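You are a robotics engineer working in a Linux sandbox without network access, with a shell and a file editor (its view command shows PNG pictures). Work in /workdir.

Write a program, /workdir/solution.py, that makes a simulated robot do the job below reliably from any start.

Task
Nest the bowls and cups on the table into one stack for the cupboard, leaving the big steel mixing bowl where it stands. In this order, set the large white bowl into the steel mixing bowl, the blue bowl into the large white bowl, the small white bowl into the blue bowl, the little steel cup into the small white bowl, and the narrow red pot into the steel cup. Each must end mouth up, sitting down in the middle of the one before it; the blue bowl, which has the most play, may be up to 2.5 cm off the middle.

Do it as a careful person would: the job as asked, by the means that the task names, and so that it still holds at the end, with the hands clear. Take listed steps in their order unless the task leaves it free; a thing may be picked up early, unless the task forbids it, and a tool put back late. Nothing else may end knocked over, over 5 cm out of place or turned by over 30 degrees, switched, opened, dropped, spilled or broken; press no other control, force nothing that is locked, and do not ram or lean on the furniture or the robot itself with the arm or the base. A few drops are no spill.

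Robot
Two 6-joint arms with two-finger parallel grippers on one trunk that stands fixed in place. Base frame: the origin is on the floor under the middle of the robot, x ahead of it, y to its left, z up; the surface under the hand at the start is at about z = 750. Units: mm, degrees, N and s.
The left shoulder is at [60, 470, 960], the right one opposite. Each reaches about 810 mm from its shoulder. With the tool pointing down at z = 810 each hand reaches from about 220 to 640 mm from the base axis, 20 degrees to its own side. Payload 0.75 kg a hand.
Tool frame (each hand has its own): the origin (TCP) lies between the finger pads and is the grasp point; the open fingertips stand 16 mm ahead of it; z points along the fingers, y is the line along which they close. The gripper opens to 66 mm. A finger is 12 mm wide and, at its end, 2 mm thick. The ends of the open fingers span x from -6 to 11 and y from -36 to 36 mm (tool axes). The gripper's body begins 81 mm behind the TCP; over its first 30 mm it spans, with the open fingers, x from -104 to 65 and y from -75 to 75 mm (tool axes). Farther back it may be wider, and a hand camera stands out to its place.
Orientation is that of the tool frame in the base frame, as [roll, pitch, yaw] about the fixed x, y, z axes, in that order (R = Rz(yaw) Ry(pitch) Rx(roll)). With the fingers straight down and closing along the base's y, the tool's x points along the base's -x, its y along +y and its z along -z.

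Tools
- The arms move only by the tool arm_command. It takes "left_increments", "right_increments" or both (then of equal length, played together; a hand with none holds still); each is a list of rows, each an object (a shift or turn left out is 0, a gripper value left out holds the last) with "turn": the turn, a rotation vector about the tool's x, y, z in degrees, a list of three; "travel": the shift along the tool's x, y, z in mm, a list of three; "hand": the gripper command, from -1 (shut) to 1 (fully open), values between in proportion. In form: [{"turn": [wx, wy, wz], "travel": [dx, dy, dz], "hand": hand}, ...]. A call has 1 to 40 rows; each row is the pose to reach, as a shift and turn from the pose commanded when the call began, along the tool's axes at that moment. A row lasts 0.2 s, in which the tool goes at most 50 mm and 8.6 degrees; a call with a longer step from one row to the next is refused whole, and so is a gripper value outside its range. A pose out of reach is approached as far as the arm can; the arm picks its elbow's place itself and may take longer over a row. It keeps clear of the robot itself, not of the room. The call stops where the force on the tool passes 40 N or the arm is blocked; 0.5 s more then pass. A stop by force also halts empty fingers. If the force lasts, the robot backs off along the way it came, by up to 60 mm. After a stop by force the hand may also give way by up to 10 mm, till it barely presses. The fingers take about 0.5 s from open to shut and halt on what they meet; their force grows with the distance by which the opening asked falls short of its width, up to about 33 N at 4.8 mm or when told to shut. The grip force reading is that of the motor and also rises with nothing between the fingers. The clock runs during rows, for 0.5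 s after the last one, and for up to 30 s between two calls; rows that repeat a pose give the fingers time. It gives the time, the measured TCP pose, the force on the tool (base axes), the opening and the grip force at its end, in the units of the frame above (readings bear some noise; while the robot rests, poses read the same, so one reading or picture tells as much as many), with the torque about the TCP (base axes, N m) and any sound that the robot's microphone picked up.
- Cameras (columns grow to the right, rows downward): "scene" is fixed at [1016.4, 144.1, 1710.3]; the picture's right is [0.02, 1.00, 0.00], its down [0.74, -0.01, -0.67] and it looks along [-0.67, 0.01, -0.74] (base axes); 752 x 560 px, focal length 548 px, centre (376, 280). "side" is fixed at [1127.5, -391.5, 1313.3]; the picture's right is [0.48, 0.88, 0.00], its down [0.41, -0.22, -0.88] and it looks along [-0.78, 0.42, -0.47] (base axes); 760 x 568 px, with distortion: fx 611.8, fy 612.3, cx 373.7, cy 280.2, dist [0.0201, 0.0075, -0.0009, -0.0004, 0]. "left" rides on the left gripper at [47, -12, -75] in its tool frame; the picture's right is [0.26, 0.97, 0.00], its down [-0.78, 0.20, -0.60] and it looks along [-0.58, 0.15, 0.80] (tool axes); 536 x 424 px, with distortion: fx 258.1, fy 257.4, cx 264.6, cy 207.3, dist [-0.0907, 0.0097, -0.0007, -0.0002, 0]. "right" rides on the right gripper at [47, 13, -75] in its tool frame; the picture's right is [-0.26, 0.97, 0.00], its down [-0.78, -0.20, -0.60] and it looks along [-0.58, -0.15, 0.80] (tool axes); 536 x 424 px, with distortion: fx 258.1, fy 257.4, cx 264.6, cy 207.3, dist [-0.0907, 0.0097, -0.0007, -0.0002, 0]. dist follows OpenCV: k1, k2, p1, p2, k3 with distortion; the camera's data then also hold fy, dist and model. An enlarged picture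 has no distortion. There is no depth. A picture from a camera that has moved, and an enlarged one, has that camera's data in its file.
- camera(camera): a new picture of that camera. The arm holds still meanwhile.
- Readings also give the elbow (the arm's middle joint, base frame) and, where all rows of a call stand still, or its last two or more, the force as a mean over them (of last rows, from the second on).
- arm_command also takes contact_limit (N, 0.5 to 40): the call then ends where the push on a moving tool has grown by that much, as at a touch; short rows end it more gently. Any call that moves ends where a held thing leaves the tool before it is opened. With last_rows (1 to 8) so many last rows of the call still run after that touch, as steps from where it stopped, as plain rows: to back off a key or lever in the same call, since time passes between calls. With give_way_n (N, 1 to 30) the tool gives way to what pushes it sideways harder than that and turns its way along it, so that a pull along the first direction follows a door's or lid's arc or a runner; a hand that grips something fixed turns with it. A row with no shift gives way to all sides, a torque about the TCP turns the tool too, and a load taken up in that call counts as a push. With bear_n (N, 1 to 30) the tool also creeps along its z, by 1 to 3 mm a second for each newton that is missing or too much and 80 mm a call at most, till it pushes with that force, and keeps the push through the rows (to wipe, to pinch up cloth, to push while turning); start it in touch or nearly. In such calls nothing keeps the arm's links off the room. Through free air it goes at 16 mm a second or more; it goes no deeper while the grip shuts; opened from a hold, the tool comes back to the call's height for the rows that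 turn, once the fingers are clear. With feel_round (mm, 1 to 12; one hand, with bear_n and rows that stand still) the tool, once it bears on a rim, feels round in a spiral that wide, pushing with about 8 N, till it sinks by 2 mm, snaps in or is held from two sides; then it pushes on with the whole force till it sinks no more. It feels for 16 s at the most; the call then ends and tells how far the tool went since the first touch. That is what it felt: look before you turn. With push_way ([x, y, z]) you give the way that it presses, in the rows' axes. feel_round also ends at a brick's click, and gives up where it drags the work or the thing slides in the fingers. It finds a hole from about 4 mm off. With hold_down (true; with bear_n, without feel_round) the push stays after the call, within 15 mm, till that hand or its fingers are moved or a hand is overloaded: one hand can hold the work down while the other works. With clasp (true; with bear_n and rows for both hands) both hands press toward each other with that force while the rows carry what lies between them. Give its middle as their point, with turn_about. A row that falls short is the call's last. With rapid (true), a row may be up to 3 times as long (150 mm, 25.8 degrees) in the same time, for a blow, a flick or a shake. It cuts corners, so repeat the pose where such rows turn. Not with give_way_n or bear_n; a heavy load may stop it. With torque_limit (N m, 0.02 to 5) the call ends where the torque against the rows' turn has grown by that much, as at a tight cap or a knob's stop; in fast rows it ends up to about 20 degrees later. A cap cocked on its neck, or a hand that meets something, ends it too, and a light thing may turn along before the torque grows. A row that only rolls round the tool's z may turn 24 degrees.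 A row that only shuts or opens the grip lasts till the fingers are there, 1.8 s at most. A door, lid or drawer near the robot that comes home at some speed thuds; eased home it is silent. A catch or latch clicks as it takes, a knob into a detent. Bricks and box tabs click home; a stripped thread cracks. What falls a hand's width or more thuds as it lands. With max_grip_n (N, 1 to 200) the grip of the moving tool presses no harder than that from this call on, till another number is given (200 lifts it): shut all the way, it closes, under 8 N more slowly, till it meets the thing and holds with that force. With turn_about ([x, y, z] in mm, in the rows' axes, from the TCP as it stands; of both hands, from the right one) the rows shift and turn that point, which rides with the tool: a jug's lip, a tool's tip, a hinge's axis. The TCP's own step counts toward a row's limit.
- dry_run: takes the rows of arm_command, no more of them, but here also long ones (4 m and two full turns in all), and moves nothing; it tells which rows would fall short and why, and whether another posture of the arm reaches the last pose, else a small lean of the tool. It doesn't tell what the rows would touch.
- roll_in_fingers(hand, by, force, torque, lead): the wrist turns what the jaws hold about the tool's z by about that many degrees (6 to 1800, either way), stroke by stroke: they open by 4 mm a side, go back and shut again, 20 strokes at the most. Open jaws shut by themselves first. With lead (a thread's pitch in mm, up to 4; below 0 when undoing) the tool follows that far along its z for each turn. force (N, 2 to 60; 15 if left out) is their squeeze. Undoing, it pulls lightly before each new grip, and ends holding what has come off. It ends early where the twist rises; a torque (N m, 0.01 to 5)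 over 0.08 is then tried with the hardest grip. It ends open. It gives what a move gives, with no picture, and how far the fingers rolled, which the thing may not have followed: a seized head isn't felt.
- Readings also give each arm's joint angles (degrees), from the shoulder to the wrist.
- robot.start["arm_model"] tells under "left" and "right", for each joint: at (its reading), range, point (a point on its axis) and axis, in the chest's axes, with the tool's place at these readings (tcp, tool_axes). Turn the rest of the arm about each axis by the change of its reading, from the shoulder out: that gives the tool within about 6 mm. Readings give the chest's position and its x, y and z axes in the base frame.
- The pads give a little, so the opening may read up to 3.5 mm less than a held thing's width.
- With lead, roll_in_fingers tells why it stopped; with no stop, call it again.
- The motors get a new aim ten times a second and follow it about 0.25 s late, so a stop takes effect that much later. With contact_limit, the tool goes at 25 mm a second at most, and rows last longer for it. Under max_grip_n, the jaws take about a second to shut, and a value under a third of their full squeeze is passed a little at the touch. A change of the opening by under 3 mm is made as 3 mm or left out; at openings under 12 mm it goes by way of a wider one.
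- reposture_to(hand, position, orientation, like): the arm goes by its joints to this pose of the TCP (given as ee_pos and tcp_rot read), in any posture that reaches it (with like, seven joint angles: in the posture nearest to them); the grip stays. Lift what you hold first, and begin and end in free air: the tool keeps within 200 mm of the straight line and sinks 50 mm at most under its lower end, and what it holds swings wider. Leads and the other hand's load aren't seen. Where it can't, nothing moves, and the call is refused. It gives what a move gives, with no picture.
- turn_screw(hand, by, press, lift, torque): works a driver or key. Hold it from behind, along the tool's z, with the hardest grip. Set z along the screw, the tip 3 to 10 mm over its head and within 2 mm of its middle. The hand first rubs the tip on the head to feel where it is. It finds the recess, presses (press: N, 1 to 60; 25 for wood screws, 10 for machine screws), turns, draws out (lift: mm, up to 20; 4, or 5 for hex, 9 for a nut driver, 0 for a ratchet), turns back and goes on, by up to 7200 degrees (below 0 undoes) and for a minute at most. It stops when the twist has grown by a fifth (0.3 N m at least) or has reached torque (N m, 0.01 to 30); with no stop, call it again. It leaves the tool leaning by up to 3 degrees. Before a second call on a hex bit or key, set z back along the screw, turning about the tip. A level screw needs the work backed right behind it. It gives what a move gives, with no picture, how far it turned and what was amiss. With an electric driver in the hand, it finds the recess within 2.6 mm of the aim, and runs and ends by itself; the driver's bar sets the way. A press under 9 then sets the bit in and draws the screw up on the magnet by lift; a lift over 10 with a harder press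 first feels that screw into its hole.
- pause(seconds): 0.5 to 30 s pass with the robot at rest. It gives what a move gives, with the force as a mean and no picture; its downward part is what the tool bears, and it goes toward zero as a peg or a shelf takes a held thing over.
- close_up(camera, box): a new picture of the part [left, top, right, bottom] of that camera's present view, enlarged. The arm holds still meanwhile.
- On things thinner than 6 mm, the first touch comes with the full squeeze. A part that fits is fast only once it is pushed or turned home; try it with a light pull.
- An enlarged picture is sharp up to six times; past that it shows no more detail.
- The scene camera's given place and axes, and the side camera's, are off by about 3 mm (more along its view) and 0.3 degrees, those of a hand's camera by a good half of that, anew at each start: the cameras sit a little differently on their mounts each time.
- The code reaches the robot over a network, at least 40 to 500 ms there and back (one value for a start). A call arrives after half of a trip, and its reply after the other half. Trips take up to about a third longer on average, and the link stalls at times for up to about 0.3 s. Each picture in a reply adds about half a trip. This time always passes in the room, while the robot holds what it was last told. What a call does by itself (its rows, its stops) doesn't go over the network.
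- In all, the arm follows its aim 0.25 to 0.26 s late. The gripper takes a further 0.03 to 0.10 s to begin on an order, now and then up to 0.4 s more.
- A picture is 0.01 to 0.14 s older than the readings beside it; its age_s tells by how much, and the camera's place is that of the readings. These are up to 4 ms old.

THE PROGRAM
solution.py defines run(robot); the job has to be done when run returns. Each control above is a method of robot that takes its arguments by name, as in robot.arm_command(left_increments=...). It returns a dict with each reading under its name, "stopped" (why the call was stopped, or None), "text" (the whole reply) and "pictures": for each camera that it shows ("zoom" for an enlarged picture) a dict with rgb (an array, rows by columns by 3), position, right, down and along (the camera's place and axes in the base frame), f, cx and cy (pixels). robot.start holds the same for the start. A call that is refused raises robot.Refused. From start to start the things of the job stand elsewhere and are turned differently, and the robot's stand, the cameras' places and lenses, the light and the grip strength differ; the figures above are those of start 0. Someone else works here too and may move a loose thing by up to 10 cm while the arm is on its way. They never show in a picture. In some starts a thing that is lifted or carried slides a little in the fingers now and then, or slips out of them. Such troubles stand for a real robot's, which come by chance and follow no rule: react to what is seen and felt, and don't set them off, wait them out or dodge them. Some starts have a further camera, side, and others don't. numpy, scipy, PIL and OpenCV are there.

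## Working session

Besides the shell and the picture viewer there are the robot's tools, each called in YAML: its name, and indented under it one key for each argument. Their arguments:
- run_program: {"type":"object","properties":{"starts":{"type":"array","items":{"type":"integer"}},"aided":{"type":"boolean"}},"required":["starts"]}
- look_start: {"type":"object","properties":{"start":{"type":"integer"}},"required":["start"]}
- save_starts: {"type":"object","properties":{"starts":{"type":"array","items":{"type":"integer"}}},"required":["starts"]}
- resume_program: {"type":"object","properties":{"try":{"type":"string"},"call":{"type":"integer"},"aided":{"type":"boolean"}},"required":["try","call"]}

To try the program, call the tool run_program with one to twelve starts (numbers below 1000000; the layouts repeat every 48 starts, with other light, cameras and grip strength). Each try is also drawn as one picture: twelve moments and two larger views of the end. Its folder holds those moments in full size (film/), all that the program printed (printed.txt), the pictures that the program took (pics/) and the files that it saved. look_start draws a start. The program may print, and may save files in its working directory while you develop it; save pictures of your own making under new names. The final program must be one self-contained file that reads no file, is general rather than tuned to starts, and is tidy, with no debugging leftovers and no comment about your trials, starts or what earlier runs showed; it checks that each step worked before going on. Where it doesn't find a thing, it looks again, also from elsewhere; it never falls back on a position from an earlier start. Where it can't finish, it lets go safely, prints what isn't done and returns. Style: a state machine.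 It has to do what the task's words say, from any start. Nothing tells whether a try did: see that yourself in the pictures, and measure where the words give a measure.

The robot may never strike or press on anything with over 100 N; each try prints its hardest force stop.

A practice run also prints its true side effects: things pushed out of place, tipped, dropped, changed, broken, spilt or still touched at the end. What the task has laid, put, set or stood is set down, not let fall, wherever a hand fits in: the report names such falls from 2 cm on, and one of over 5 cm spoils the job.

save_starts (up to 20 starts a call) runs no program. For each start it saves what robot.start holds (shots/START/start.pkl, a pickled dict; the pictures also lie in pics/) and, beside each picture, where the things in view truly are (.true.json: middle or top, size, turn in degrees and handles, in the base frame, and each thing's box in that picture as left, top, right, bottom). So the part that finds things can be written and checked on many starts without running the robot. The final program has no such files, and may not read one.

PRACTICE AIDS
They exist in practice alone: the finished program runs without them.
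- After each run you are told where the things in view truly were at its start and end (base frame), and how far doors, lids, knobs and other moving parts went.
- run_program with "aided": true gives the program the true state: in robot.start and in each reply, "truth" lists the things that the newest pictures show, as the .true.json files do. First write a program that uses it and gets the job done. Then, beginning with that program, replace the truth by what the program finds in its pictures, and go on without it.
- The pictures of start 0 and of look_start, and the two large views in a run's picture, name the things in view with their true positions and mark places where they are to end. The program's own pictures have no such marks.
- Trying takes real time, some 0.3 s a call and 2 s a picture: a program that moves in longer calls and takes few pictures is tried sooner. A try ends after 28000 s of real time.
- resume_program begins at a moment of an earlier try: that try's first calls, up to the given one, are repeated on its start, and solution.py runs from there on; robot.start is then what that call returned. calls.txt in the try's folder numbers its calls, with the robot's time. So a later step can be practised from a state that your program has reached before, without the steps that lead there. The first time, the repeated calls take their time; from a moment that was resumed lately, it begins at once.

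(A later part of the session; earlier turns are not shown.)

```bash
cd /workdir && cat src/d_plan.py
```

```text
# ------------------------------------------------------------------- planning

STACK_TOP = TABLE_Z + MIXING_BOWL.height
CARRY_Z = STACK_TOP + 28     # of a carried vessel's foot
TRAVEL_Z = STACK_TOP + 70    # of the TCP of an empty hand
WIDE_OPEN, OPENING, LOOSENED = 66, 30, 13   # finger gaps: to look past them, to take a wall, to let it go
SELF_RIGHTING = 22.0                        # tilt from which any of the vessels settles on its foot
HOOK_DEPTH = 17.0                           # of a fingertip in the mouth of a vessel that it stands up
MOST_LACK = 14.0                            # of reach, that leaning a vessel on its seat may make up for

BODY = np.array([(x, y, -81) for x in (-30, 0, 30) for y in range(-75, 76, 15)]
                + [(x, y, z) for x, z in ((54, -70), (65, -84), (-50, -105), (-70, -104), (-87, -98), (-104, -92))
                   for y in (-22, 0, 22)], float)
FINGER_BACK = np.array([[np.interp(-z, -np.array(FINGER)[:, 0], np.array(FINGER)[:, column]) for column in (edge, 3)] + [z]
                        for z in range(-58, 3, 4) for edge in (1, 2)])


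def clearance(tool, rims, gap):
    """Room round the hand's body and round its fingers, from these vessels, the table and the robot's stand."""
    fingers = apply(tool, np.vstack([(FINGER_BACK + [0, gap / 2, 0]) * [1, side, 1] for side in (1, -1)]))
    body = apply(tool, BODY)
    x, y, z = np.vstack([body, fingers]).T
    from_base = np.hypot(x - SHOULDER[0], np.abs(y) + SHOULDER[1])
    fixed = [np.hypot(np.maximum(beside, 0), np.maximum(above, 0)).min()
             for beside, above in ((x - SHELF_EDGE_X, z - SHELF_TOP_Z), (from_base - 115, z - SHELF_TOP_Z - 12),
                                   (from_base - 85, z - SHOULDER[2]), (0 * x, z - TABLE_Z))]
    return (min(fixed + [rim.distance(body, tool[:3, 3]) for rim in rims]),
            min([rim.distance(fingers, tool[:3, 3]) for rim in rims], default=np.inf))


@dataclass(frozen=True, eq=False)
class Pinch:
    """A way to take a vessel by its wall."""
    arm: Arm
    outward: np.ndarray    # from the vessel's middle toward the fingers
    swing: float           # degrees by which the fingers slant along the wall, which adds reach
    bite: float

    def wall(self, rim):
        """The pinched point of the rim, and the axes of a hand that points straight down the wall."""
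        vessel = rim.vessel
        outward = unit(self.outward - (self.outward @ rim.axis) * rim.axis)
        down = -unit(rim.axis + np.tan(np.radians(vessel.lean)) * outward)
        along = self.arm.side * np.cross(outward, rim.axis)
        return pose(np.column_stack([along, np.cross(down, along), down]),
                    rim.centre + (0.985 * vessel.radius - vessel.lip / 2) * outward)

    def tool(self, rim, clear=None):
        """The tool pose that holds the rim or, with clear, has its fingertips that far over it."""
        slant = turn(1, self.swing)
        tips = np.array([0.6 * self.bite * np.tan(np.radians(self.swing)), 0, self.bite if clear is None else -clear])
        return self.wall(rim) @ pose(slant, tips - slant @ FINGERTIPS)

    def resembles(self, other):
        return self.arm is other.arm and angle_between(self.outward, other.outward) + abs(self.swing - other.swing) < 35

    def lookout(self, rim):
        """Where the hand stops on its way to look at the vessel."""
        tool = self.tool(rim, clear=20)
        return self.arm.raised(tool, max(TRAVEL_Z - tool[2, 3], 70) * UP)


def seat_in(container, vessel):
    """The rim of a vessel that sits in the middle of the container."""
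    return Rim(vessel, container.foot + (vessel.seat + vessel.height) * container.axis, container.axis)


def entry_height(vessel):
    """From this height over its seat down, a vessel has to be on the container's axis."""
    return STEEL_CUP.height + 12 if vessel is RED_POT else 45


def carried_to(tool, held, goal, spin=0.0, rock=0.0):
    """The tool pose that brings the held rim to the goal.

    It is turned least from the given pose, then spun about the goal's axis, and then rocked
    on the far edge of the vessel's foot, which draws the outer finger off the container's wall.
    The foot is set short of the middle by as much as it slides when the vessel rocks back.
    """
    rim = held.moved(tool)
    upright = Rotation.align_vectors([goal.axis], [rim.axis])[0]
    rotation = (Rotation.from_rotvec(spin * goal.axis, degrees=True) * upright).as_matrix()
    there = pose(rotation, goal.centre - rotation @ rim.centre) @ tool
    hinge = unit(np.cross(there[:3, 3] - goal.centre, goal.axis))
    edge = goal.foot + goal.vessel.outline[0][1] * np.cross(hinge, goal.axis) + 20 * goal.axis
    return twist(np.r_[0, 0, 0, rock * hinge], edge) @ there


def strain(arm, tools, room):
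    """A cost for working at these poses with this much room round the hand; infinite where it can't be done."""
    joints = np.array([arm.joints_for(tool) for tool in tools])
    body_room, finger_room = room
    if joint_room(joints) < 0 or body_room < 4 or finger_room < -8:
        return np.inf
    return (max(52 - joints[:, 2].min(), 0) ** 2 / 15 + max(joints[:, 2].max() - 155, 0)
            + max(25 - joints[:, 4].min(), 0) + max(10 - joint_room(joints), 0) * 2
            + np.abs(joints[:, 3]).max() / 10 + max(30 - body_room, 0) ** 2 / 10 + max(9 - finger_room, 0) ** 2)


@dataclass(frozen=True, eq=False)
class Setting:
    """A way to set a held vessel on its seat."""
    cost: float
    tool: np.ndarray
    joints: np.ndarray
    rock: float
    short: float    # mm that it has to stop over the seat, where the hand fits in no further


def setting_options(arm, tool, held, seat, rims, most_spin=176):
    """The settings for a vessel that is held like this, best first."""
    options, vessel = [], seat.vessel
    for short in (0, 5, 10):
        for spin in range(-most_spin, most_spin + 1, 8):
            for rock in np.linspace(0, vessel.rock, 7 if vessel.rock else 1):
                level = shifted(carried_to(tool, held, seat, spin, rock), (vessel.short + short) * seat.axis)
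                lack = np.linalg.norm(arm.span(level)) - FULL_REACH
                if lack > MOST_LACK:
                    break
                there = arm.leant(level, seat.foot, FULL_REACH)
                joints = arm.joints_for(there)
                if joint_room(joints) < 0:
                    break
                cost = (strain(arm, [there], clearance(there, rims, LOOSENED))
                        + abs(joints[5] + 90) / 10 + rock + 16 * short + 3 * max(lack, 0))
                if np.isfinite(cost):
                    options.append(Setting(cost, there, joints, rock, vessel.short + short))
        if any(setting.cost < 16 * (short + 5) for setting in options):
            break
    return sorted(options, key=lambda setting: setting.cost)


def can_travel(arm, *tools):
    """Whether the joints let the hand go from over each of these poses to over the next."""
    joints = [arm.joints_for(arm.raised(tool, max(CARRY_Z + 70 - tool[2, 3], 0) * UP)) for tool in tools]
    return all(joint_room(leg(start, end, 60)) > -2 for start, end in zip(joints, joints[1:]))


def plan_setting(arm, seat, rims, most_spin=176):
    """The best setting for what the arm holds, or None."""
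    options = setting_options(arm, arm.tool, arm.held, seat, rims, most_spin)
    return next((setting for setting in options if can_travel(arm, arm.tool, setting.tool)), None)


def pinch_options(arm, swing, bite, rim, seat, others, failed):
    """Costs, pinches round the rim, and settings that take the vessel to its seat."""
    vessel, outward = rim.vessel, seat.spokes(1)[0]
    sample = Pinch(arm, outward, swing, bite).tool(seat)
    drooping = seat.moved(twist(np.r_[0, 0, 0, (-1 if vessel.narrow else 3) * np.cross(outward, seat.axis)], sample[:3, 3]))
    settings = setting_options(arm, sample, drooping.moved(np.linalg.inv(sample)), seat, others)[:30]
    for outward in rim.spokes(36) if settings else []:
        pinch = Pinch(arm, outward, swing, bite)
        tool = pinch.tool(rim)
        joints, spare = arm.joints_for(tool), MOST_BURDEN - arm.burden(tool, rim)
        if joint_room(joints) >= 0 and spare > -0.3:
            cost = (strain(arm, [tool, pinch.tool(rim, clear=30)], clearance(tool, others, OPENING))
                    + 0.5 * abs(swing - (24 if vessel.narrow else 0)) + 5 * vessel.weight * (vessel.bite - bite)
                    + 30 * max(0.9 - spare, 0) + 25 * sum(pinch.resembles(other) for other in failed))
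            for setting in settings if np.isfinite(cost) else []:
                yield cost + setting.cost + abs(setting.joints[5] - joints[5]) / 30, pinch, setting


def plan_pinch(arms, rim, seat, rims, failed=()):
    """The best way to take this vessel to its seat, or None.

    It shuns pinches like those that have failed, and bites less deep only where room is short.
    """
    others = [other for other in rims if other.vessel is not rim.vessel]
    near = [arm for arm in arms if np.linalg.norm((rim.centre * [1, -arm.side, 1] - SHOULDER)[:2]) < 780]
    options, best = [], None
    for bite in (rim.vessel.bite, rim.vessel.bite - 6):
        options += [option for arm in near for swing in range(0, 43, 6)
                    for option in pinch_options(arm, swing, bite, rim, seat, others, failed)]
        for cost, pinch, setting in sorted(options, key=lambda option: option[0])[:400]:
            way_in = clearance(pinch.tool(rim, clear=16), others, OPENING)
            if min(way_in) > 0 and can_travel(pinch.arm, pinch.arm.as_read(PARKED), pinch.tool(rim), setting.tool):
                best = pinch
                break
        if best and cost < 70:
            break
    return best


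def pointing(fingertips, heading, slant, lean=0, roll=0):
    """A tool pose that slants toward this heading and leans across it; unless it is rolled, its camera is on that side."""
    rotation = turn(2, heading) @ turn(0, lean) @ turn(1, slant) @ turn(0, 180) @ turn(2, roll)
    return pose(rotation, fingertips - rotation @ FINGERTIPS)


def easiest(options, others, gap):
    """Of these (cost, arm, tool poses), the arm and poses with the least cost and strain, or None."""
    options = [(cost, arm, tools) for cost, arm, tools in options
               if joint_room(arm.joints_for(tools[0])) > 0 and np.linalg.norm(arm.span(tools[0])) < EASY_REACH + 15]
    totals = [cost + strain(arm, tools, np.min([clearance(tool, others, gap) for tool in tools], axis=0))
              for cost, arm, tools in options]
    ranked = [options[index][1:] for index in np.argsort(totals) if np.isfinite(totals[index])]
    return next(((arm, tools) for arm, tools in ranked if can_travel(arm, arm.as_read(PARKED), tools[0])), None)


def plan_view(arms, place, heading, others):
    """The arm, and its one pose, from which to look at a place on the table from this side."""
    back = turn(2, heading)[:, 0]
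    options = [(cost, arm, [pointing(np.r_[(place + distance * back)[:2], TRAVEL_Z - 16], heading, slant)])
               for arm in arms for cost, slant, distance in ((0, 25, 105), (8, 12, 110), (16, 0, 120), (24, 25, 60), (32, 0, 80))]
    return easiest(options, others, WIDE_OPEN)


def room_for(rim, others):
    """How far a vessel is from the others and from the robot's shelf."""
    return min([rim.surface[:, 0].min() - SHELF_EDGE_X] + [other.distance(rim.surface, rim.middle) for other in others])


def rolling_up(rim):
    """The rims of a fallen vessel as it rolls back onto its foot."""
    rims = [rim]
    for tilt in np.r_[np.linspace(rim.tilt, SELF_RIGHTING, 6)[1:], 0]:
        last, turned = rims[-1], lying(rim.vessel, rims[-1].middle, rim.heading, tilt)
        rolled = np.radians(last.tilt - tilt) * ((last.middle[2] + turned.middle[2]) / 2 - TABLE_Z)
        rims.append(lying(rim.vessel, last.middle - rolled * turn(2, rim.heading)[:, 0], rim.heading, tilt))
    return rims


def plan_tipping(arms, rim, others, table, room=0):
    """The arm and poses for a finger that hooks a fallen vessel under the top of its rim and rolls it onto its foot.

    It has to get there with this much room from other things and from the corners (x, y) of the known table.
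    """
    rims, ahead = rolling_up(rim), turn(2, rim.heading)[:, 0]
    standing = rims.pop()
    if min(room_for(standing, others), *(standing.foot[:2] - table[0]), *(table[1] - standing.foot[:2])) < room:
        return None
    way = [rim.centre + (rim.vessel.radius - rim.vessel.lip) * unit(UP - rim.axis[2] * rim.axis) for rim in rims]
    way = [way[0] + (20 + max(room, 0) / 2) * ahead + rise * UP for rise in (TRAVEL_Z - way[0][2], 45, 0)] + way
    options = [((abs(30 - slant) + abs(lean)) / 2, arm,
                [pointing(top, rim.heading, slant, lean, 90 * finger) @ pose(np.eye(3), (0, finger * WIDE_OPEN / 2, HOOK_DEPTH))
                 for top in way])
               for arm, slant, lean, finger in product(arms, (30, 22, 42), (0, -20, 20, -36, 36), (1, -1))]
    return easiest(options, others, WIDE_OPEN)


def straddle(vessel):
    """The finger gap for dragging a fallen vessel, and how far over its axis the fingertips stop.

    One that is too thick to be clasped is pressed on by both tips.
    """
    return (WIDE_OPEN, 7) if 2 * vessel.radius < WIDE_OPEN else (1.2 * vessel.radius, 0.6 * vessel.radius)


def plan_dragging(arms, rim, others, table):
    """The arm and poses that straddle a fallen cup from above and drag it to where there is room to tip it."""
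    steps, (gap, over) = range(-120, 121, 30), straddle(rim.vessel)
    motions = np.array([(x, y, 0, 0, 0, spin) for x, y, spin in product(steps, steps, steps[1:-1])], float)
    clasps = []
    for arm, level, slant, lean, roll in product(arms, (15, 28, 55), (0, -20, 20), (0, -15, 15), (0, 180)):
        tool = pointing(rim.foot + level * rim.axis, rim.heading, slant, lean, roll)
        tools = [shifted(tool, -back * tool[:3, 2]) for back in (150, 62, over)]
        if clearance(tools[-1], others, gap)[1] > 3 and easiest([(0, arm, tools)], others, gap):
            clasps.append((abs(level - 28) + abs(slant) + 2 * abs(lean), arm, tools))
    for motion in sorted(motions, key=np.linalg.norm) if clasps else []:
        way = [twist(motion * [share, share, 0, 0, 0, share ** 2], rim.middle) for share in (0.3, 0.6, 0.8, 1)]
        if (min(room_for(rim.moved(step), others) for step in way) > min(room_for(rim, others) - 2, 5)
                and plan_tipping(arms, rim.moved(way[-1]), others, table, room=30)):
            plan = easiest([(cost, arm, tools + [step @ tools[-1] for step in way]) for cost, arm, tools in clasps], others, gap)
            if plan:
                return plan
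    return None
```

```bash
cd /workdir && sed -n 1,420p src/e_job.py
```

```text
# -------------------------------------------------------------------- the job

WORK_MIDDLE, WORK_SPAN = (480.0, 0.0), (310, 520)
FIXED_CAMERA_DOUBT = np.diag([4, 4, 4, 0.35, 0.35, 0.35])
MOST_TROUBLES = 12   # with one vessel
MOST_FUMBLES = 3     # with one grip
MOST_RESEATS = 4
MOST_TILT = 7.0      # degrees, of a vessel that has just been set in


class Job:
    """The state machine. Each state is a method that returns the next state."""

    def __init__(self, robot):
        self.robot = robot
        self.arms = [Arm(robot, hand) for hand in HANDS]
        self.fixed_cameras = [name for name in ("scene", "side") if name in robot.start["pictures"]]
        self.scene = View(robot.start["pictures"]["scene"])
        self.seeming_rise = 0.0    # by so much the scene camera shows the large bowl too high
        self.rims = {}             # where each vessel that is not in a hand was last seen
        self.homes = {}            # where on the table each has last stood
        self.fallen = None         # the rim of a vessel that lies on its side
        self.mistaken = []         # rims that seemed from afar to be there, and that no hand found
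        self.backdrop = None       # the scene camera's view before anything was touched
        self.level = 1             # so many vessels make up the stack
        self.troubles, self.reseats = {vessel: 0 for vessel in STACK}, 0
        self.arm, self.pinch, self.setting = self.arms[0], None, None
        self.tried = []            # the places at which a pinch has been tried, each with that pinch
        self.fumbles = 0           # troubles since the fingers last shut
        self.setting_aside = False    # the vessel in hand goes on the table instead of into the stack

    def run(self):
        state = self.prepare
        while state:
            try:
                state = state()
            except (Trouble, self.robot.Refused) as trouble:
                print(f"{state.__name__}: {trouble}")
                self.troubles[self.vessel] += 1
                self.fumbles += 1
                state = self.give_up if self.troubles[self.vessel] > MOST_TROUBLES else self.recover

    @property
    def vessel(self):
        return STACK[min(self.level, len(STACK) - 1)]

    @property
    def known(self):
        return list(self.rims.values())

    @property
    def carried(self):
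        return [arm.load for arm in self.arms if arm.held]

    @property
    def seat(self):
        return seat_in(self.rims[STACK[self.level - 1]], self.vessel)

    @property
    def arrived(self):
        """Whether the held vessel hangs over its seat."""
        return self.seat.cylindrical(self.arm.load.foot)[1] < 30

    # ---- seeing

    def align(self, view, pivot, doubt):
        """Correct the view's camera by the rims in it, and follow vessels that have been moved.

        Gives the vessels seen and the covariance of the correction.
        """
        given = view.frame
        for again in (True, False):
            view.frame = given
            motion, covariance = fit_rims(view, self.known, self.carried, pivot, doubt)
            view.frame = np.linalg.inv(twist(motion, pivot)) @ given
            marks = {rim.vessel: support(view, rim, self.known + self.carried) for rim in self.known}
            seen = [vessel for vessel, (share, borne) in marks.items() if share > 0.1 and borne > 0.6]
            missing = [vessel for vessel, (share, borne) in marks.items() if share > 0.25 and borne <= 0.6]
            if sum(marks[vessel][0] for vessel in seen) < 0.15:
                view.frame, seen = given, []
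            if not (again and self.follow(view, missing, seen)):
                break
        for vessel in seen:
            if marks[vessel][0] > 0.45 and vessel in STACK[self.level:]:
                self.rims[vessel] = refit(view, self.rims[vessel], self.known + self.carried, [1, 1, 0, 0, 0, 0])
        return seen, covariance

    def follow(self, view, missing, seen):
        """Look round for vessels that are not where they were. Tells whether any was found."""
        stack, moved = STACK[:self.level], False
        if any(vessel in seen for vessel in stack):
            missing = [vessel for vessel in missing if vessel not in stack]
        for vessel in missing:
            if vessel in stack[1:]:
                continue
            found, merit = search(view, self.rims[vessel], self.known + self.carried, (135, 135))
            if merit > 0.65:
                offset = (found.centre - self.rims[vessel].centre) * [1, 1, 0]
                for member in stack if vessel in stack else [vessel]:
                    self.rims[member] = self.rims[member].moved(pose(np.eye(3), offset))
                moved = True
        return moved

    def room_view(self, picture):
        view = View(picture)
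        for arm in self.arms:
            view.mask_limb(arm.limb, 130)
        return view

    def look_from_room(self, camera="scene"):
        view = self.room_view(self.robot.camera(camera=camera)["pictures"][camera])
        return view, self.align(view, view.eye, FIXED_CAMERA_DOUBT)[0]

    def look_closely(self, rims):
        """An enlarged picture of these rims from the scene camera."""
        rings = self.scene.project(np.vstack([rim.centre + (rim.vessel.radius + 25) * rim.spokes(24) for rim in rims]))
        middle, half = (rings.max(0) + rings.min(0)) / 2, np.maximum(np.ptp(rings, axis=0) / 2, [72, 54])
        box = np.clip([middle - half, middle + half], 0, self.scene.size).astype(int)
        return self.room_view(self.robot.close_up(camera="scene", box=box.ravel().tolist())["pictures"]["zoom"])

    def measure_stack(self, vessels):
        """Fit these rims one by one in an enlarged picture. Gives it and the vessels that it bears out."""
        view, seen = self.look_closely([self.rims[MIXING_BOWL]] + self.carried), []
        for vessel in vessels:
            rim, tilt = self.rims[vessel], 0 if vessel is MIXING_BOWL else 5 if vessel.narrow else 1.5
            rim = refit_from_afar(view, rim, self.known + self.carried, rim.foot, 7, tilt)[0]
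            if rim:
                self.rims[vessel] = rim
                seen.append(vessel)
        return view, seen

    def look(self, arm):
        """A picture from a hand: tells where the hand, what it holds and the vessels round it are."""
        view, tool = arm.view(), arm.tool
        held_seen = arm.held and self.find_held(view, arm)
        before, sensitivity = arm.pose_doubt()
        seen, after = self.align(view, tool[:3, 3], np.linalg.cholesky(before))
        if seen:
            motion = motion_between(tool, view.frame @ np.linalg.inv(arm.camera_mount))
            arm.learn(motion, after, before, sensitivity)
        return view, seen + ([arm.held.vessel] if held_seen else [])

    def find_held(self, view, arm):
        """Fit the held vessel, which may have slid and drooped in the fingers. Tells whether enough of it shows."""
        tool, held = arm.tool, arm.held
        doubt = np.kron(np.eye(2), tool[:3, :3]) * [2, 1.5, 2.5, 3, 4, 5]
        down, hinge = unit(held.axis * [-1, 0, -1]), unit(np.cross(held.axis, held.centre))
        fits = []
        for scale, slide, droop in ((1, 0, 0), (1, 0, 11), (2.5, 0, 0), (2, 10, 5), (2, 20, 10), (2, 20, 22)):
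            slid = held.moved(shifted(twist(np.r_[0, 0, 0, droop * hinge], FINGERTIPS - slide * down), slide * down))
            rim = refit(view, slid.moved(tool), [], scale * doubt, tool[:3, 3])
            fits.append((*support(view, rim, []), rim))
            if fits[-1][1] > 0.85:
                break
        share, borne, rim = max(fits, key=lambda fit: fit[0] * (fit[1] - 0.6))
        if borne > 0.6:
            arm.held = rim.moved(np.linalg.inv(tool))
        return borne > 0.6 and share > 0.3

    def watch_load(self, over_stack=False):
        """See how the held vessel hangs; where the hand's camera shows too little, from the scene camera."""
        arm, seen = self.arm, self.look(self.arm)[1]
        if self.vessel in seen and (not over_stack or any(vessel in seen for vessel in STACK[:self.level])):
            return
        view, stack = self.measure_stack(STACK[:self.level]) if over_stack else (self.look_closely(self.carried), [])
        if over_stack and not stack and not any(vessel in seen for vessel in STACK[:self.level]):
            raise Trouble("the stack is not where it was")
        pinched = arm.tool[:3, 3]
        rim, rise = refit_from_afar(view, arm.load, self.known, pinched, 10, 3)
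        if rim is None:
            if self.vessel in seen or support(view, arm.load, self.known)[0] < 0.35:
                return
            raise Trouble(f"the {self.vessel.name} does not hang as it should")
        if self.vessel is LARGE_BOWL:
            rim = view.along_sight(rim, rise - self.seeming_rise)
        # A tilt is laid to the vessel's swinging in the fingers, a shift to the arm.
        tilt = Rotation.align_vectors([rim.axis], [arm.load.axis])[0].as_rotvec(degrees=True)
        arm.held = arm.load.moved(np.linalg.inv(arm.tool) @ twist(np.r_[0, 0, 0, tilt], pinched))
        arm.errors[9:12] += rim.centre - arm.load.centre

    def search_table(self, view):
        """Add the vessels that this view shows standing on the table."""
        for vessel in (*STACK[:4], RED_POT, STEEL_CUP):
            if vessel not in self.rims:
                anywhere = Rim(vessel, np.r_[WORK_MIDDLE, TABLE_Z + vessel.height], UP)
                found, merit = search(view, anywhere, self.known, WORK_SPAN, [rim for rim in self.mistaken if rim.vessel is vessel])
                if merit > 0.6:
                    self.rims[vessel] = lying(vessel, found.centre, 0, 0)
                    self.homes.setdefault(vessel, self.rims[vessel])

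    # ---- moving

    def raise_hand(self, arm):
        if arm.tool[2, 3] < TRAVEL_Z - 10:
            arm.withdraw((TRAVEL_Z - arm.tool[2, 3]) * UP, pace=20)

    def raise_load(self):
        arm = self.arm
        if arm.load.foot[2] < CARRY_Z - 14:
            arm.move(arm.raised(arm.tool, (CARRY_Z - arm.load.foot[2]) * UP), pace=14)

    def park(self, arm):
        if np.abs(arm.joints - PARKED).max() > 6:
            self.raise_hand(arm)
            arm.go(PARKED, 40, OPENING)
        arm.get_in_step()

    def overlook(self, arm, joints):
        """Look down on the table from this posture, with the fingers out of the way, and park again."""
        self.raise_hand(arm)
        arm.go(joints, 40, WIDE_OPEN)
        view, seen = self.look(arm)
        self.park(arm)
        return view, seen

    def nudge(self, arm, tools, gap=WIDE_OPEN, clasp=False):
        """Look at the fallen vessel from the first two poses, meet it at the third, and take it along through the rest."""
        self.arm, views = arm, []
        for tool, pace in zip(tools, (40, 20)):
            arm.move(tool, pace, gap=gap)
            views.append(self.look(arm)[0])
        found, merit = search_lying(views, [self.fallen], self.known, 8)
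        tools = [shifted(tool, (found.centre - self.fallen.centre) * (merit > LYING_MERIT)) for tool in tools]
        arm.move(tools[1], pace=12, within=3)
        arm.push(tools[2])
        arm.set_gap(0 if clasp else gap)
        for tool in tools[3:]:
            arm.push(tool)
        arm.set_gap(gap)
        self.park(arm)

    def over_seat(self, height):
        """The tool pose that has the held vessel this far over its seat."""
        arm, seat, setting = self.arm, self.seat, self.setting
        seated = carried_to(setting.tool, arm.held, seat, rock=setting.rock)
        return arm.raised(shifted(seated, setting.short * seat.axis), height * seat.axis)

    def let_go(self):
        """Open just enough to free the wall, and draw the fingers off it."""
        arm = self.arm
        arm.take_load(None)
        arm.set_gap(max(LOOSENED, arm.gap + 7))
        away = -(arm.tool[:3, :3] @ turn(1, -self.pinch.swing))[:, 2]
        arm.withdraw((self.pinch.bite + 15) * away, pace=5)

    def clear_hands(self):
        if self.arm.held or self.arm.gap < LOOSENED + 4:
            self.let_go()
        elif self.arm.gap > OPENING + 10:
            self.arm.set_gap(WIDE_OPEN)
        for arm in self.arms:
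            self.park(arm)

    def misfit(self):
        """The lowest vessel of the stack that does not sit upright in the middle of the one under it, or None."""
        for container, vessel in zip(STACK, STACK[1:self.level]):
            rim, on_top = self.rims[vessel], vessel is STACK[self.level - 1] and vessel is not RED_POT
            off = self.rims[container].cylindrical(rim.middle)[1]
            if off > vessel.play or rim.tilt > (1 if on_top else 1.5) * MOST_TILT:
                return vessel
        return None

    # ---- the states

    def prepare(self):
        """Let each hand find out where it truly is, and take both out of the scene camera's way."""
        self.search_table(self.scene)
        for arm in self.arms:
            self.overlook(arm, OVERLOOKS[0])
        return self.survey

    def survey(self):
        """Find every vessel, from the room's cameras or else from the hands."""
        for camera in self.fixed_cameras:
            if camera == "scene" or len(self.rims) < len(STACK):
                view = self.look_from_room(camera)[0]
                self.search_table(view)
                self.backdrop = self.backdrop or view
        if self.vessel in self.homes and self.vessel not in self.rims:
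            self.rims[self.vessel] = self.seat
            if self.measure_stack([self.vessel])[1]:
                self.level += 1
                return self.inspect
            del self.rims[self.vessel]
            return self.seek
        for joints in OVERLOOKS:
            for arm in self.arms:
                if len(self.rims) < len(STACK):
                    self.search_table(self.overlook(arm, joints)[0])
        for vessel in STACK[:self.level + 1]:
            if vessel not in self.rims:
                self.troubles[self.vessel] += MOST_TROUBLES // 2
                raise Trouble(f"the {vessel.name} is nowhere to be seen")
        return self.choose

    def seek(self):
        """Look from all sides for a vessel that has been lost, and find whether it stands or which way it lies."""
        vessel, view = self.vessel, self.look_from_room()[0]
        last = lying(vessel, (self.fallen or self.homes[vessel]).middle, 0, 0)
        places = free_centres(last, self.known, (320, 320), 8) - (vessel.height - 42) * UP
        near = last.cylindrical(places)[1] < 40
        places = places[(places[:, 0] > SHELF_EDGE_X + 28) & (near | (unchanged(view, self.backdrop, last, places, self.known) < 0.7))]
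        evidence = patchiness(view, last, places, self.known) - np.linalg.norm(places - last.middle, axis=1) / 500
        views = []
        for heading in (0, 120, 240, 60, 180, 300):
            plan = plan_view(self.arms, places[np.argmax(evidence)], heading, self.known)
            if plan:
                self.arm, (tool,) = plan
                self.arm.move(tool, pace=40, gap=WIDE_OPEN)
                views.append(self.look(self.arm)[0])
                self.park(self.arm)
                evidence += patchiness(views[-1], last, places, self.known)
                found, merit = search(views[-1], lying(vessel, places[np.argmax(evidence)], 0, 0), self.known, (60, 60))
                if merit > 0.8:
                    self.rims[vessel] = found
                    return self.choose
        self.fallen = search_fallen(views, vessel, places[np.argmax(evidence)], self.known) if views else None
        if self.fallen is None:
            self.troubles[vessel] += MOST_TROUBLES // 3
            raise Trouble(f"the {vessel.name} is not to be found")
        return self.stand_up

    def stand_up(self):
        """Roll the fallen vessel back onto its foot. Where it has no room for that, take it as it leans, or drag it clear."""
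        arms, rim, feet = self.arms, self.fallen, [home.foot[:2] for home in self.homes.values()]
        table = np.min(feet, axis=0) - 15, np.max(feet, axis=0) + 15
        self.troubles[self.vessel] += 1
        if self.troubles[self.vessel] > MOST_TROUBLES or self.homes[MIXING_BOWL].cylindrical(self.seat.foot)[1] > 40:
            return self.give_up
        if plan := plan_tipping(arms, rim, self.known, table):
            self.nudge(*plan)
        elif rim.tilt < 72 and plan_pinch(arms, rim, self.seat, self.known):
            self.rims[self.vessel] = rim
            return self.choose
        elif self.vessel.narrow and (plan := plan_dragging(arms, rim, self.known, table)):
            self.nudge(*plan, straddle(self.vessel)[0], clasp=2 * self.vessel.radius < WIDE_OPEN)
        elif plan := plan_tipping(arms, rim, self.known, table, room=-25):
            self.nudge(*plan)
        else:
            self.troubles[self.vessel] += MOST_TROUBLES // 3
            raise Trouble(f"no hand can stand the {self.vessel.name} up")
        return self.seek

    def choose(self):
        """Pick the hand and the pinch for the next vessel; another pinch, where one has failed twice."""
        rim = self.rims[self.vessel]
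        if self.vessel is LARGE_BOWL:
            self.seeming_rise = refit_from_afar(self.look_closely([rim]), rim, self.known, rim.centre, 7, 0.3)[1]
        tried = [pinch for place, pinch in self.tried if np.linalg.norm(place - rim.centre) < 15]
        pinch = plan_pinch(self.arms, rim, self.seat, self.known, failed=tried[1:])
        if pinch is None:
            self.mistaken.append(self.rims.pop(self.vessel))
            raise Trouble(f"no hand can bring the {self.vessel.name} to the stack")
        self.arm, self.pinch = pinch.arm, pinch
        self.tried.append((rim.centre, pinch))
        return self.approach

    def approach(self):
        """Bring the open fingers astride the wall, looking again at each stage."""
        arm, pinch, vessel = self.arm, self.pinch, self.vessel
        planned = self.rims[vessel].centre
        arm.move(pinch.lookout(self.rims[vessel]), pace=40, gap=OPENING)
        for clear in (16, None, None, None, None):
            if vessel not in self.look(arm)[1]:
                self.mistaken.append(self.rims.pop(vessel))
            if vessel not in self.rims or np.linalg.norm(self.rims[vessel].centre - planned) > 20:
                raise Trouble(f"the {vessel.name} is not where it was")
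            goal = pinch.tool(self.rims[vessel], clear)
            miss = motion_between(arm.tool, goal)
            if np.linalg.norm(miss[:3]) < 3 and abs(miss[2]) < 1.8:
                break
            arm.move(goal, pace=12 if clear is None else 20, within=1.8 if clear is None else 4)
        if distance_between(arm.tool, goal) > 4:
            raise Trouble(f"the fingers do not get astride the wall of the {vessel.name}")
        return self.grip

    def grip(self):
        """Shut the fingers; the opening that is left tells that the wall is between them."""
        arm, rim = self.arm, self.rims.pop(self.vessel)
        if self.rims[MIXING_BOWL].cylindrical(rim.centre)[1] > MIXING_BOWL.radius and rim.tilt < MOST_TILT:
            self.homes[self.vessel] = rim
        self.fumbles, self.fallen = 0, None
        arm.take_load(rim.moved(np.linalg.inv(arm.tool)))
        arm.set_gap(0)
        self.look(arm)
        return self.lift

    def lift(self):
        """Raise the vessel to carrying height and see how it hangs."""
        self.raise_load()
        self.watch_load()
        if self.vessel.height - self.arm.held.cylindrical(FINGERTIPS)[0] < min(self.pinch.bite / 2, 9):
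            self.setting_aside = True
            raise Trouble(f"the {self.vessel.name} has slid in the fingers")
        return self.set_aside if self.setting_aside else self.carry

    def carry(self):
        """Bring the vessel over the stack, in a way that leaves the hand room to set it in."""
        arm, inside = self.arm, self.arrived and self.fumbles > 0
        self.setting = plan_setting(arm, self.seat, self.known, 16 if inside else 176)
        if self.setting is None:
            self.setting_aside = True
            raise Trouble(f"the {self.vessel.name} cannot be set in as it is held")
        if not inside:
            self.raise_load()
            arm.move(self.over_seat(CARRY_Z - self.seat.foot[2]), pace=25)
        return self.lower

    def lower(self):
        """Go down the container's axis by stages, centring at each."""
        arm = self.arm
        self.look_from_room()
        self.look(arm)
        for height, pace, within in ((entry_height(self.vessel), 15, 3), (6, 6, self.vessel.aim)):
            for _ in range(3 if arm.load.foot[2] - self.seat.foot[2] > height - 20 else 0):
                if distance_between(self.over_seat(0), self.setting.tool) > 10:
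                    raise Trouble("the stack or the load has shifted")
                arm.move(self.over_seat(height), pace, within)
                self.watch_load(over_stack=True)
```

```bash
cd /workdir && sed -n '421,$p' src/e_job.py
```

```text
                if arm.miss(self.over_seat(height)) < 1.5 * within:
                    break
        return self.release

    def release(self):
        """Set the vessel down, and let go once it is seen to have got there."""
        arm = self.arm
        with suppress(Trouble):    # a stop does no harm here if the vessel is down
            arm.move(self.over_seat(-2.5), pace=4)
        self.look(arm)
        if arm.load.foot[2] > arm.held.moved(self.over_seat(0)).foot[2] + 8:
            raise Trouble(f"the {self.vessel.name} does not go down on its seat")
        self.rims[self.vessel] = self.seat
        self.level += 1
        self.let_go()
        return self.inspect

    def set_aside(self):
        """Bring the held vessel over a free place that a vessel has been taken from."""
        arm, vessel = self.arm, self.vessel
        places = [Rim(vessel, rim.foot + vessel.height * UP, UP) for rim in [self.homes[vessel], *self.homes.values()]
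                  if rim.vessel.radius >= vessel.radius and all(
                      other.cylindrical(rim.centre)[1] > other.vessel.radius + vessel.radius for other in self.known)]
        if arm.load.tilt > 35 or self.homes[vessel].cylindrical(arm.load.centre)[1] > 30:
            settings = (plan_setting(arm, place, self.known) for place in places)
            tool = next((setting.tool for setting in settings if setting), self.pinch.tool(self.homes[vessel]))
            self.raise_load()
            arm.move(arm.raised(tool, (CARRY_Z - TABLE_Z) * UP), pace=25)
        return self.set_down

    def set_down(self):
        """Lower the held vessel onto what is under it, and let go."""
        arm, floor = self.arm, self.seat.foot[2] if self.arrived else TABLE_Z
        for height, pace in ((25, 12), (-3, 4)):
            self.look(arm)
            arm.move(shifted(arm.tool, min(floor + height - arm.load.foot[2], 0) * UP), pace)
        self.let_go()
        return self.inspect

    def inspect(self):
        """With the hands clear, measure the stack. A vessel that does not sit right is taken up again."""
        for arm in self.arms:
            self.park(arm)
        self.look_from_room()
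        top, self.setting_aside = STACK[self.level - 1], False
        if top not in self.measure_stack(STACK[:self.level])[1] and top is not MIXING_BOWL:
            if top not in self.overlook(self.arm, OVERLOOKS[1])[1]:
                del self.rims[top]
                self.level -= 1
                raise Trouble(f"the {top.name} is not in the stack")
        misfit = self.misfit()
        if misfit and self.reseats < MOST_RESEATS:
            seat = seat_in(self.rims[STACK[self.level - 2]], top)
            if plan_pinch(self.arms, self.rims[top], seat, self.known):
                print(f"the {misfit.name} does not sit right; taking the {top.name} up again")
                self.level, self.reseats, self.setting_aside = self.level - 1, self.reseats + 1, misfit is not top
        if self.level == len(STACK):
            return self.report
        return self.choose if self.vessel in self.rims else self.survey

    def recover(self):
        """Go on with what is still in the fingers; else clear the hands and look at everything anew."""
        arm = self.arm
        arm.read(self.robot.pause(seconds=1))
        if arm.held and arm.pinching:
            if self.fumbles <= MOST_FUMBLES and not self.setting_aside:
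                return self.carry if self.arrived else self.lift
            stuck = self.arrived and arm.burden(arm.tool, arm.load) > MOST_BURDEN
            return self.set_down if stuck else self.set_aside
        self.clear_hands()
        return self.inspect if MIXING_BOWL in self.rims else self.survey

    def give_up(self):
        """Set down what is held and take the hands clear."""
        steps = [self.clear_hands] * 3
        if self.arm.held and self.arm.pinching:
            steps = ([] if self.arrived else [self.set_aside]) + [self.set_down] + steps
        for step in steps:
            try:
                step()
            except (Trouble, self.robot.Refused) as trouble:
                print(f"{step.__name__}: {trouble}")
        return self.report

    def report(self):
        left, misfit = STACK[self.level:], self.misfit()
        if left:
            print("Not done: not in the stack: " + ", ".join(vessel.name for vessel in left))
        if misfit:
            print(f"Not done: the {misfit.name} does not sit upright in the middle of the vessel under it")
        if not left and not misfit:
            print("Done: all five are nested in the steel mixing bowl")


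def run(robot):
    Job(robot).run()
```

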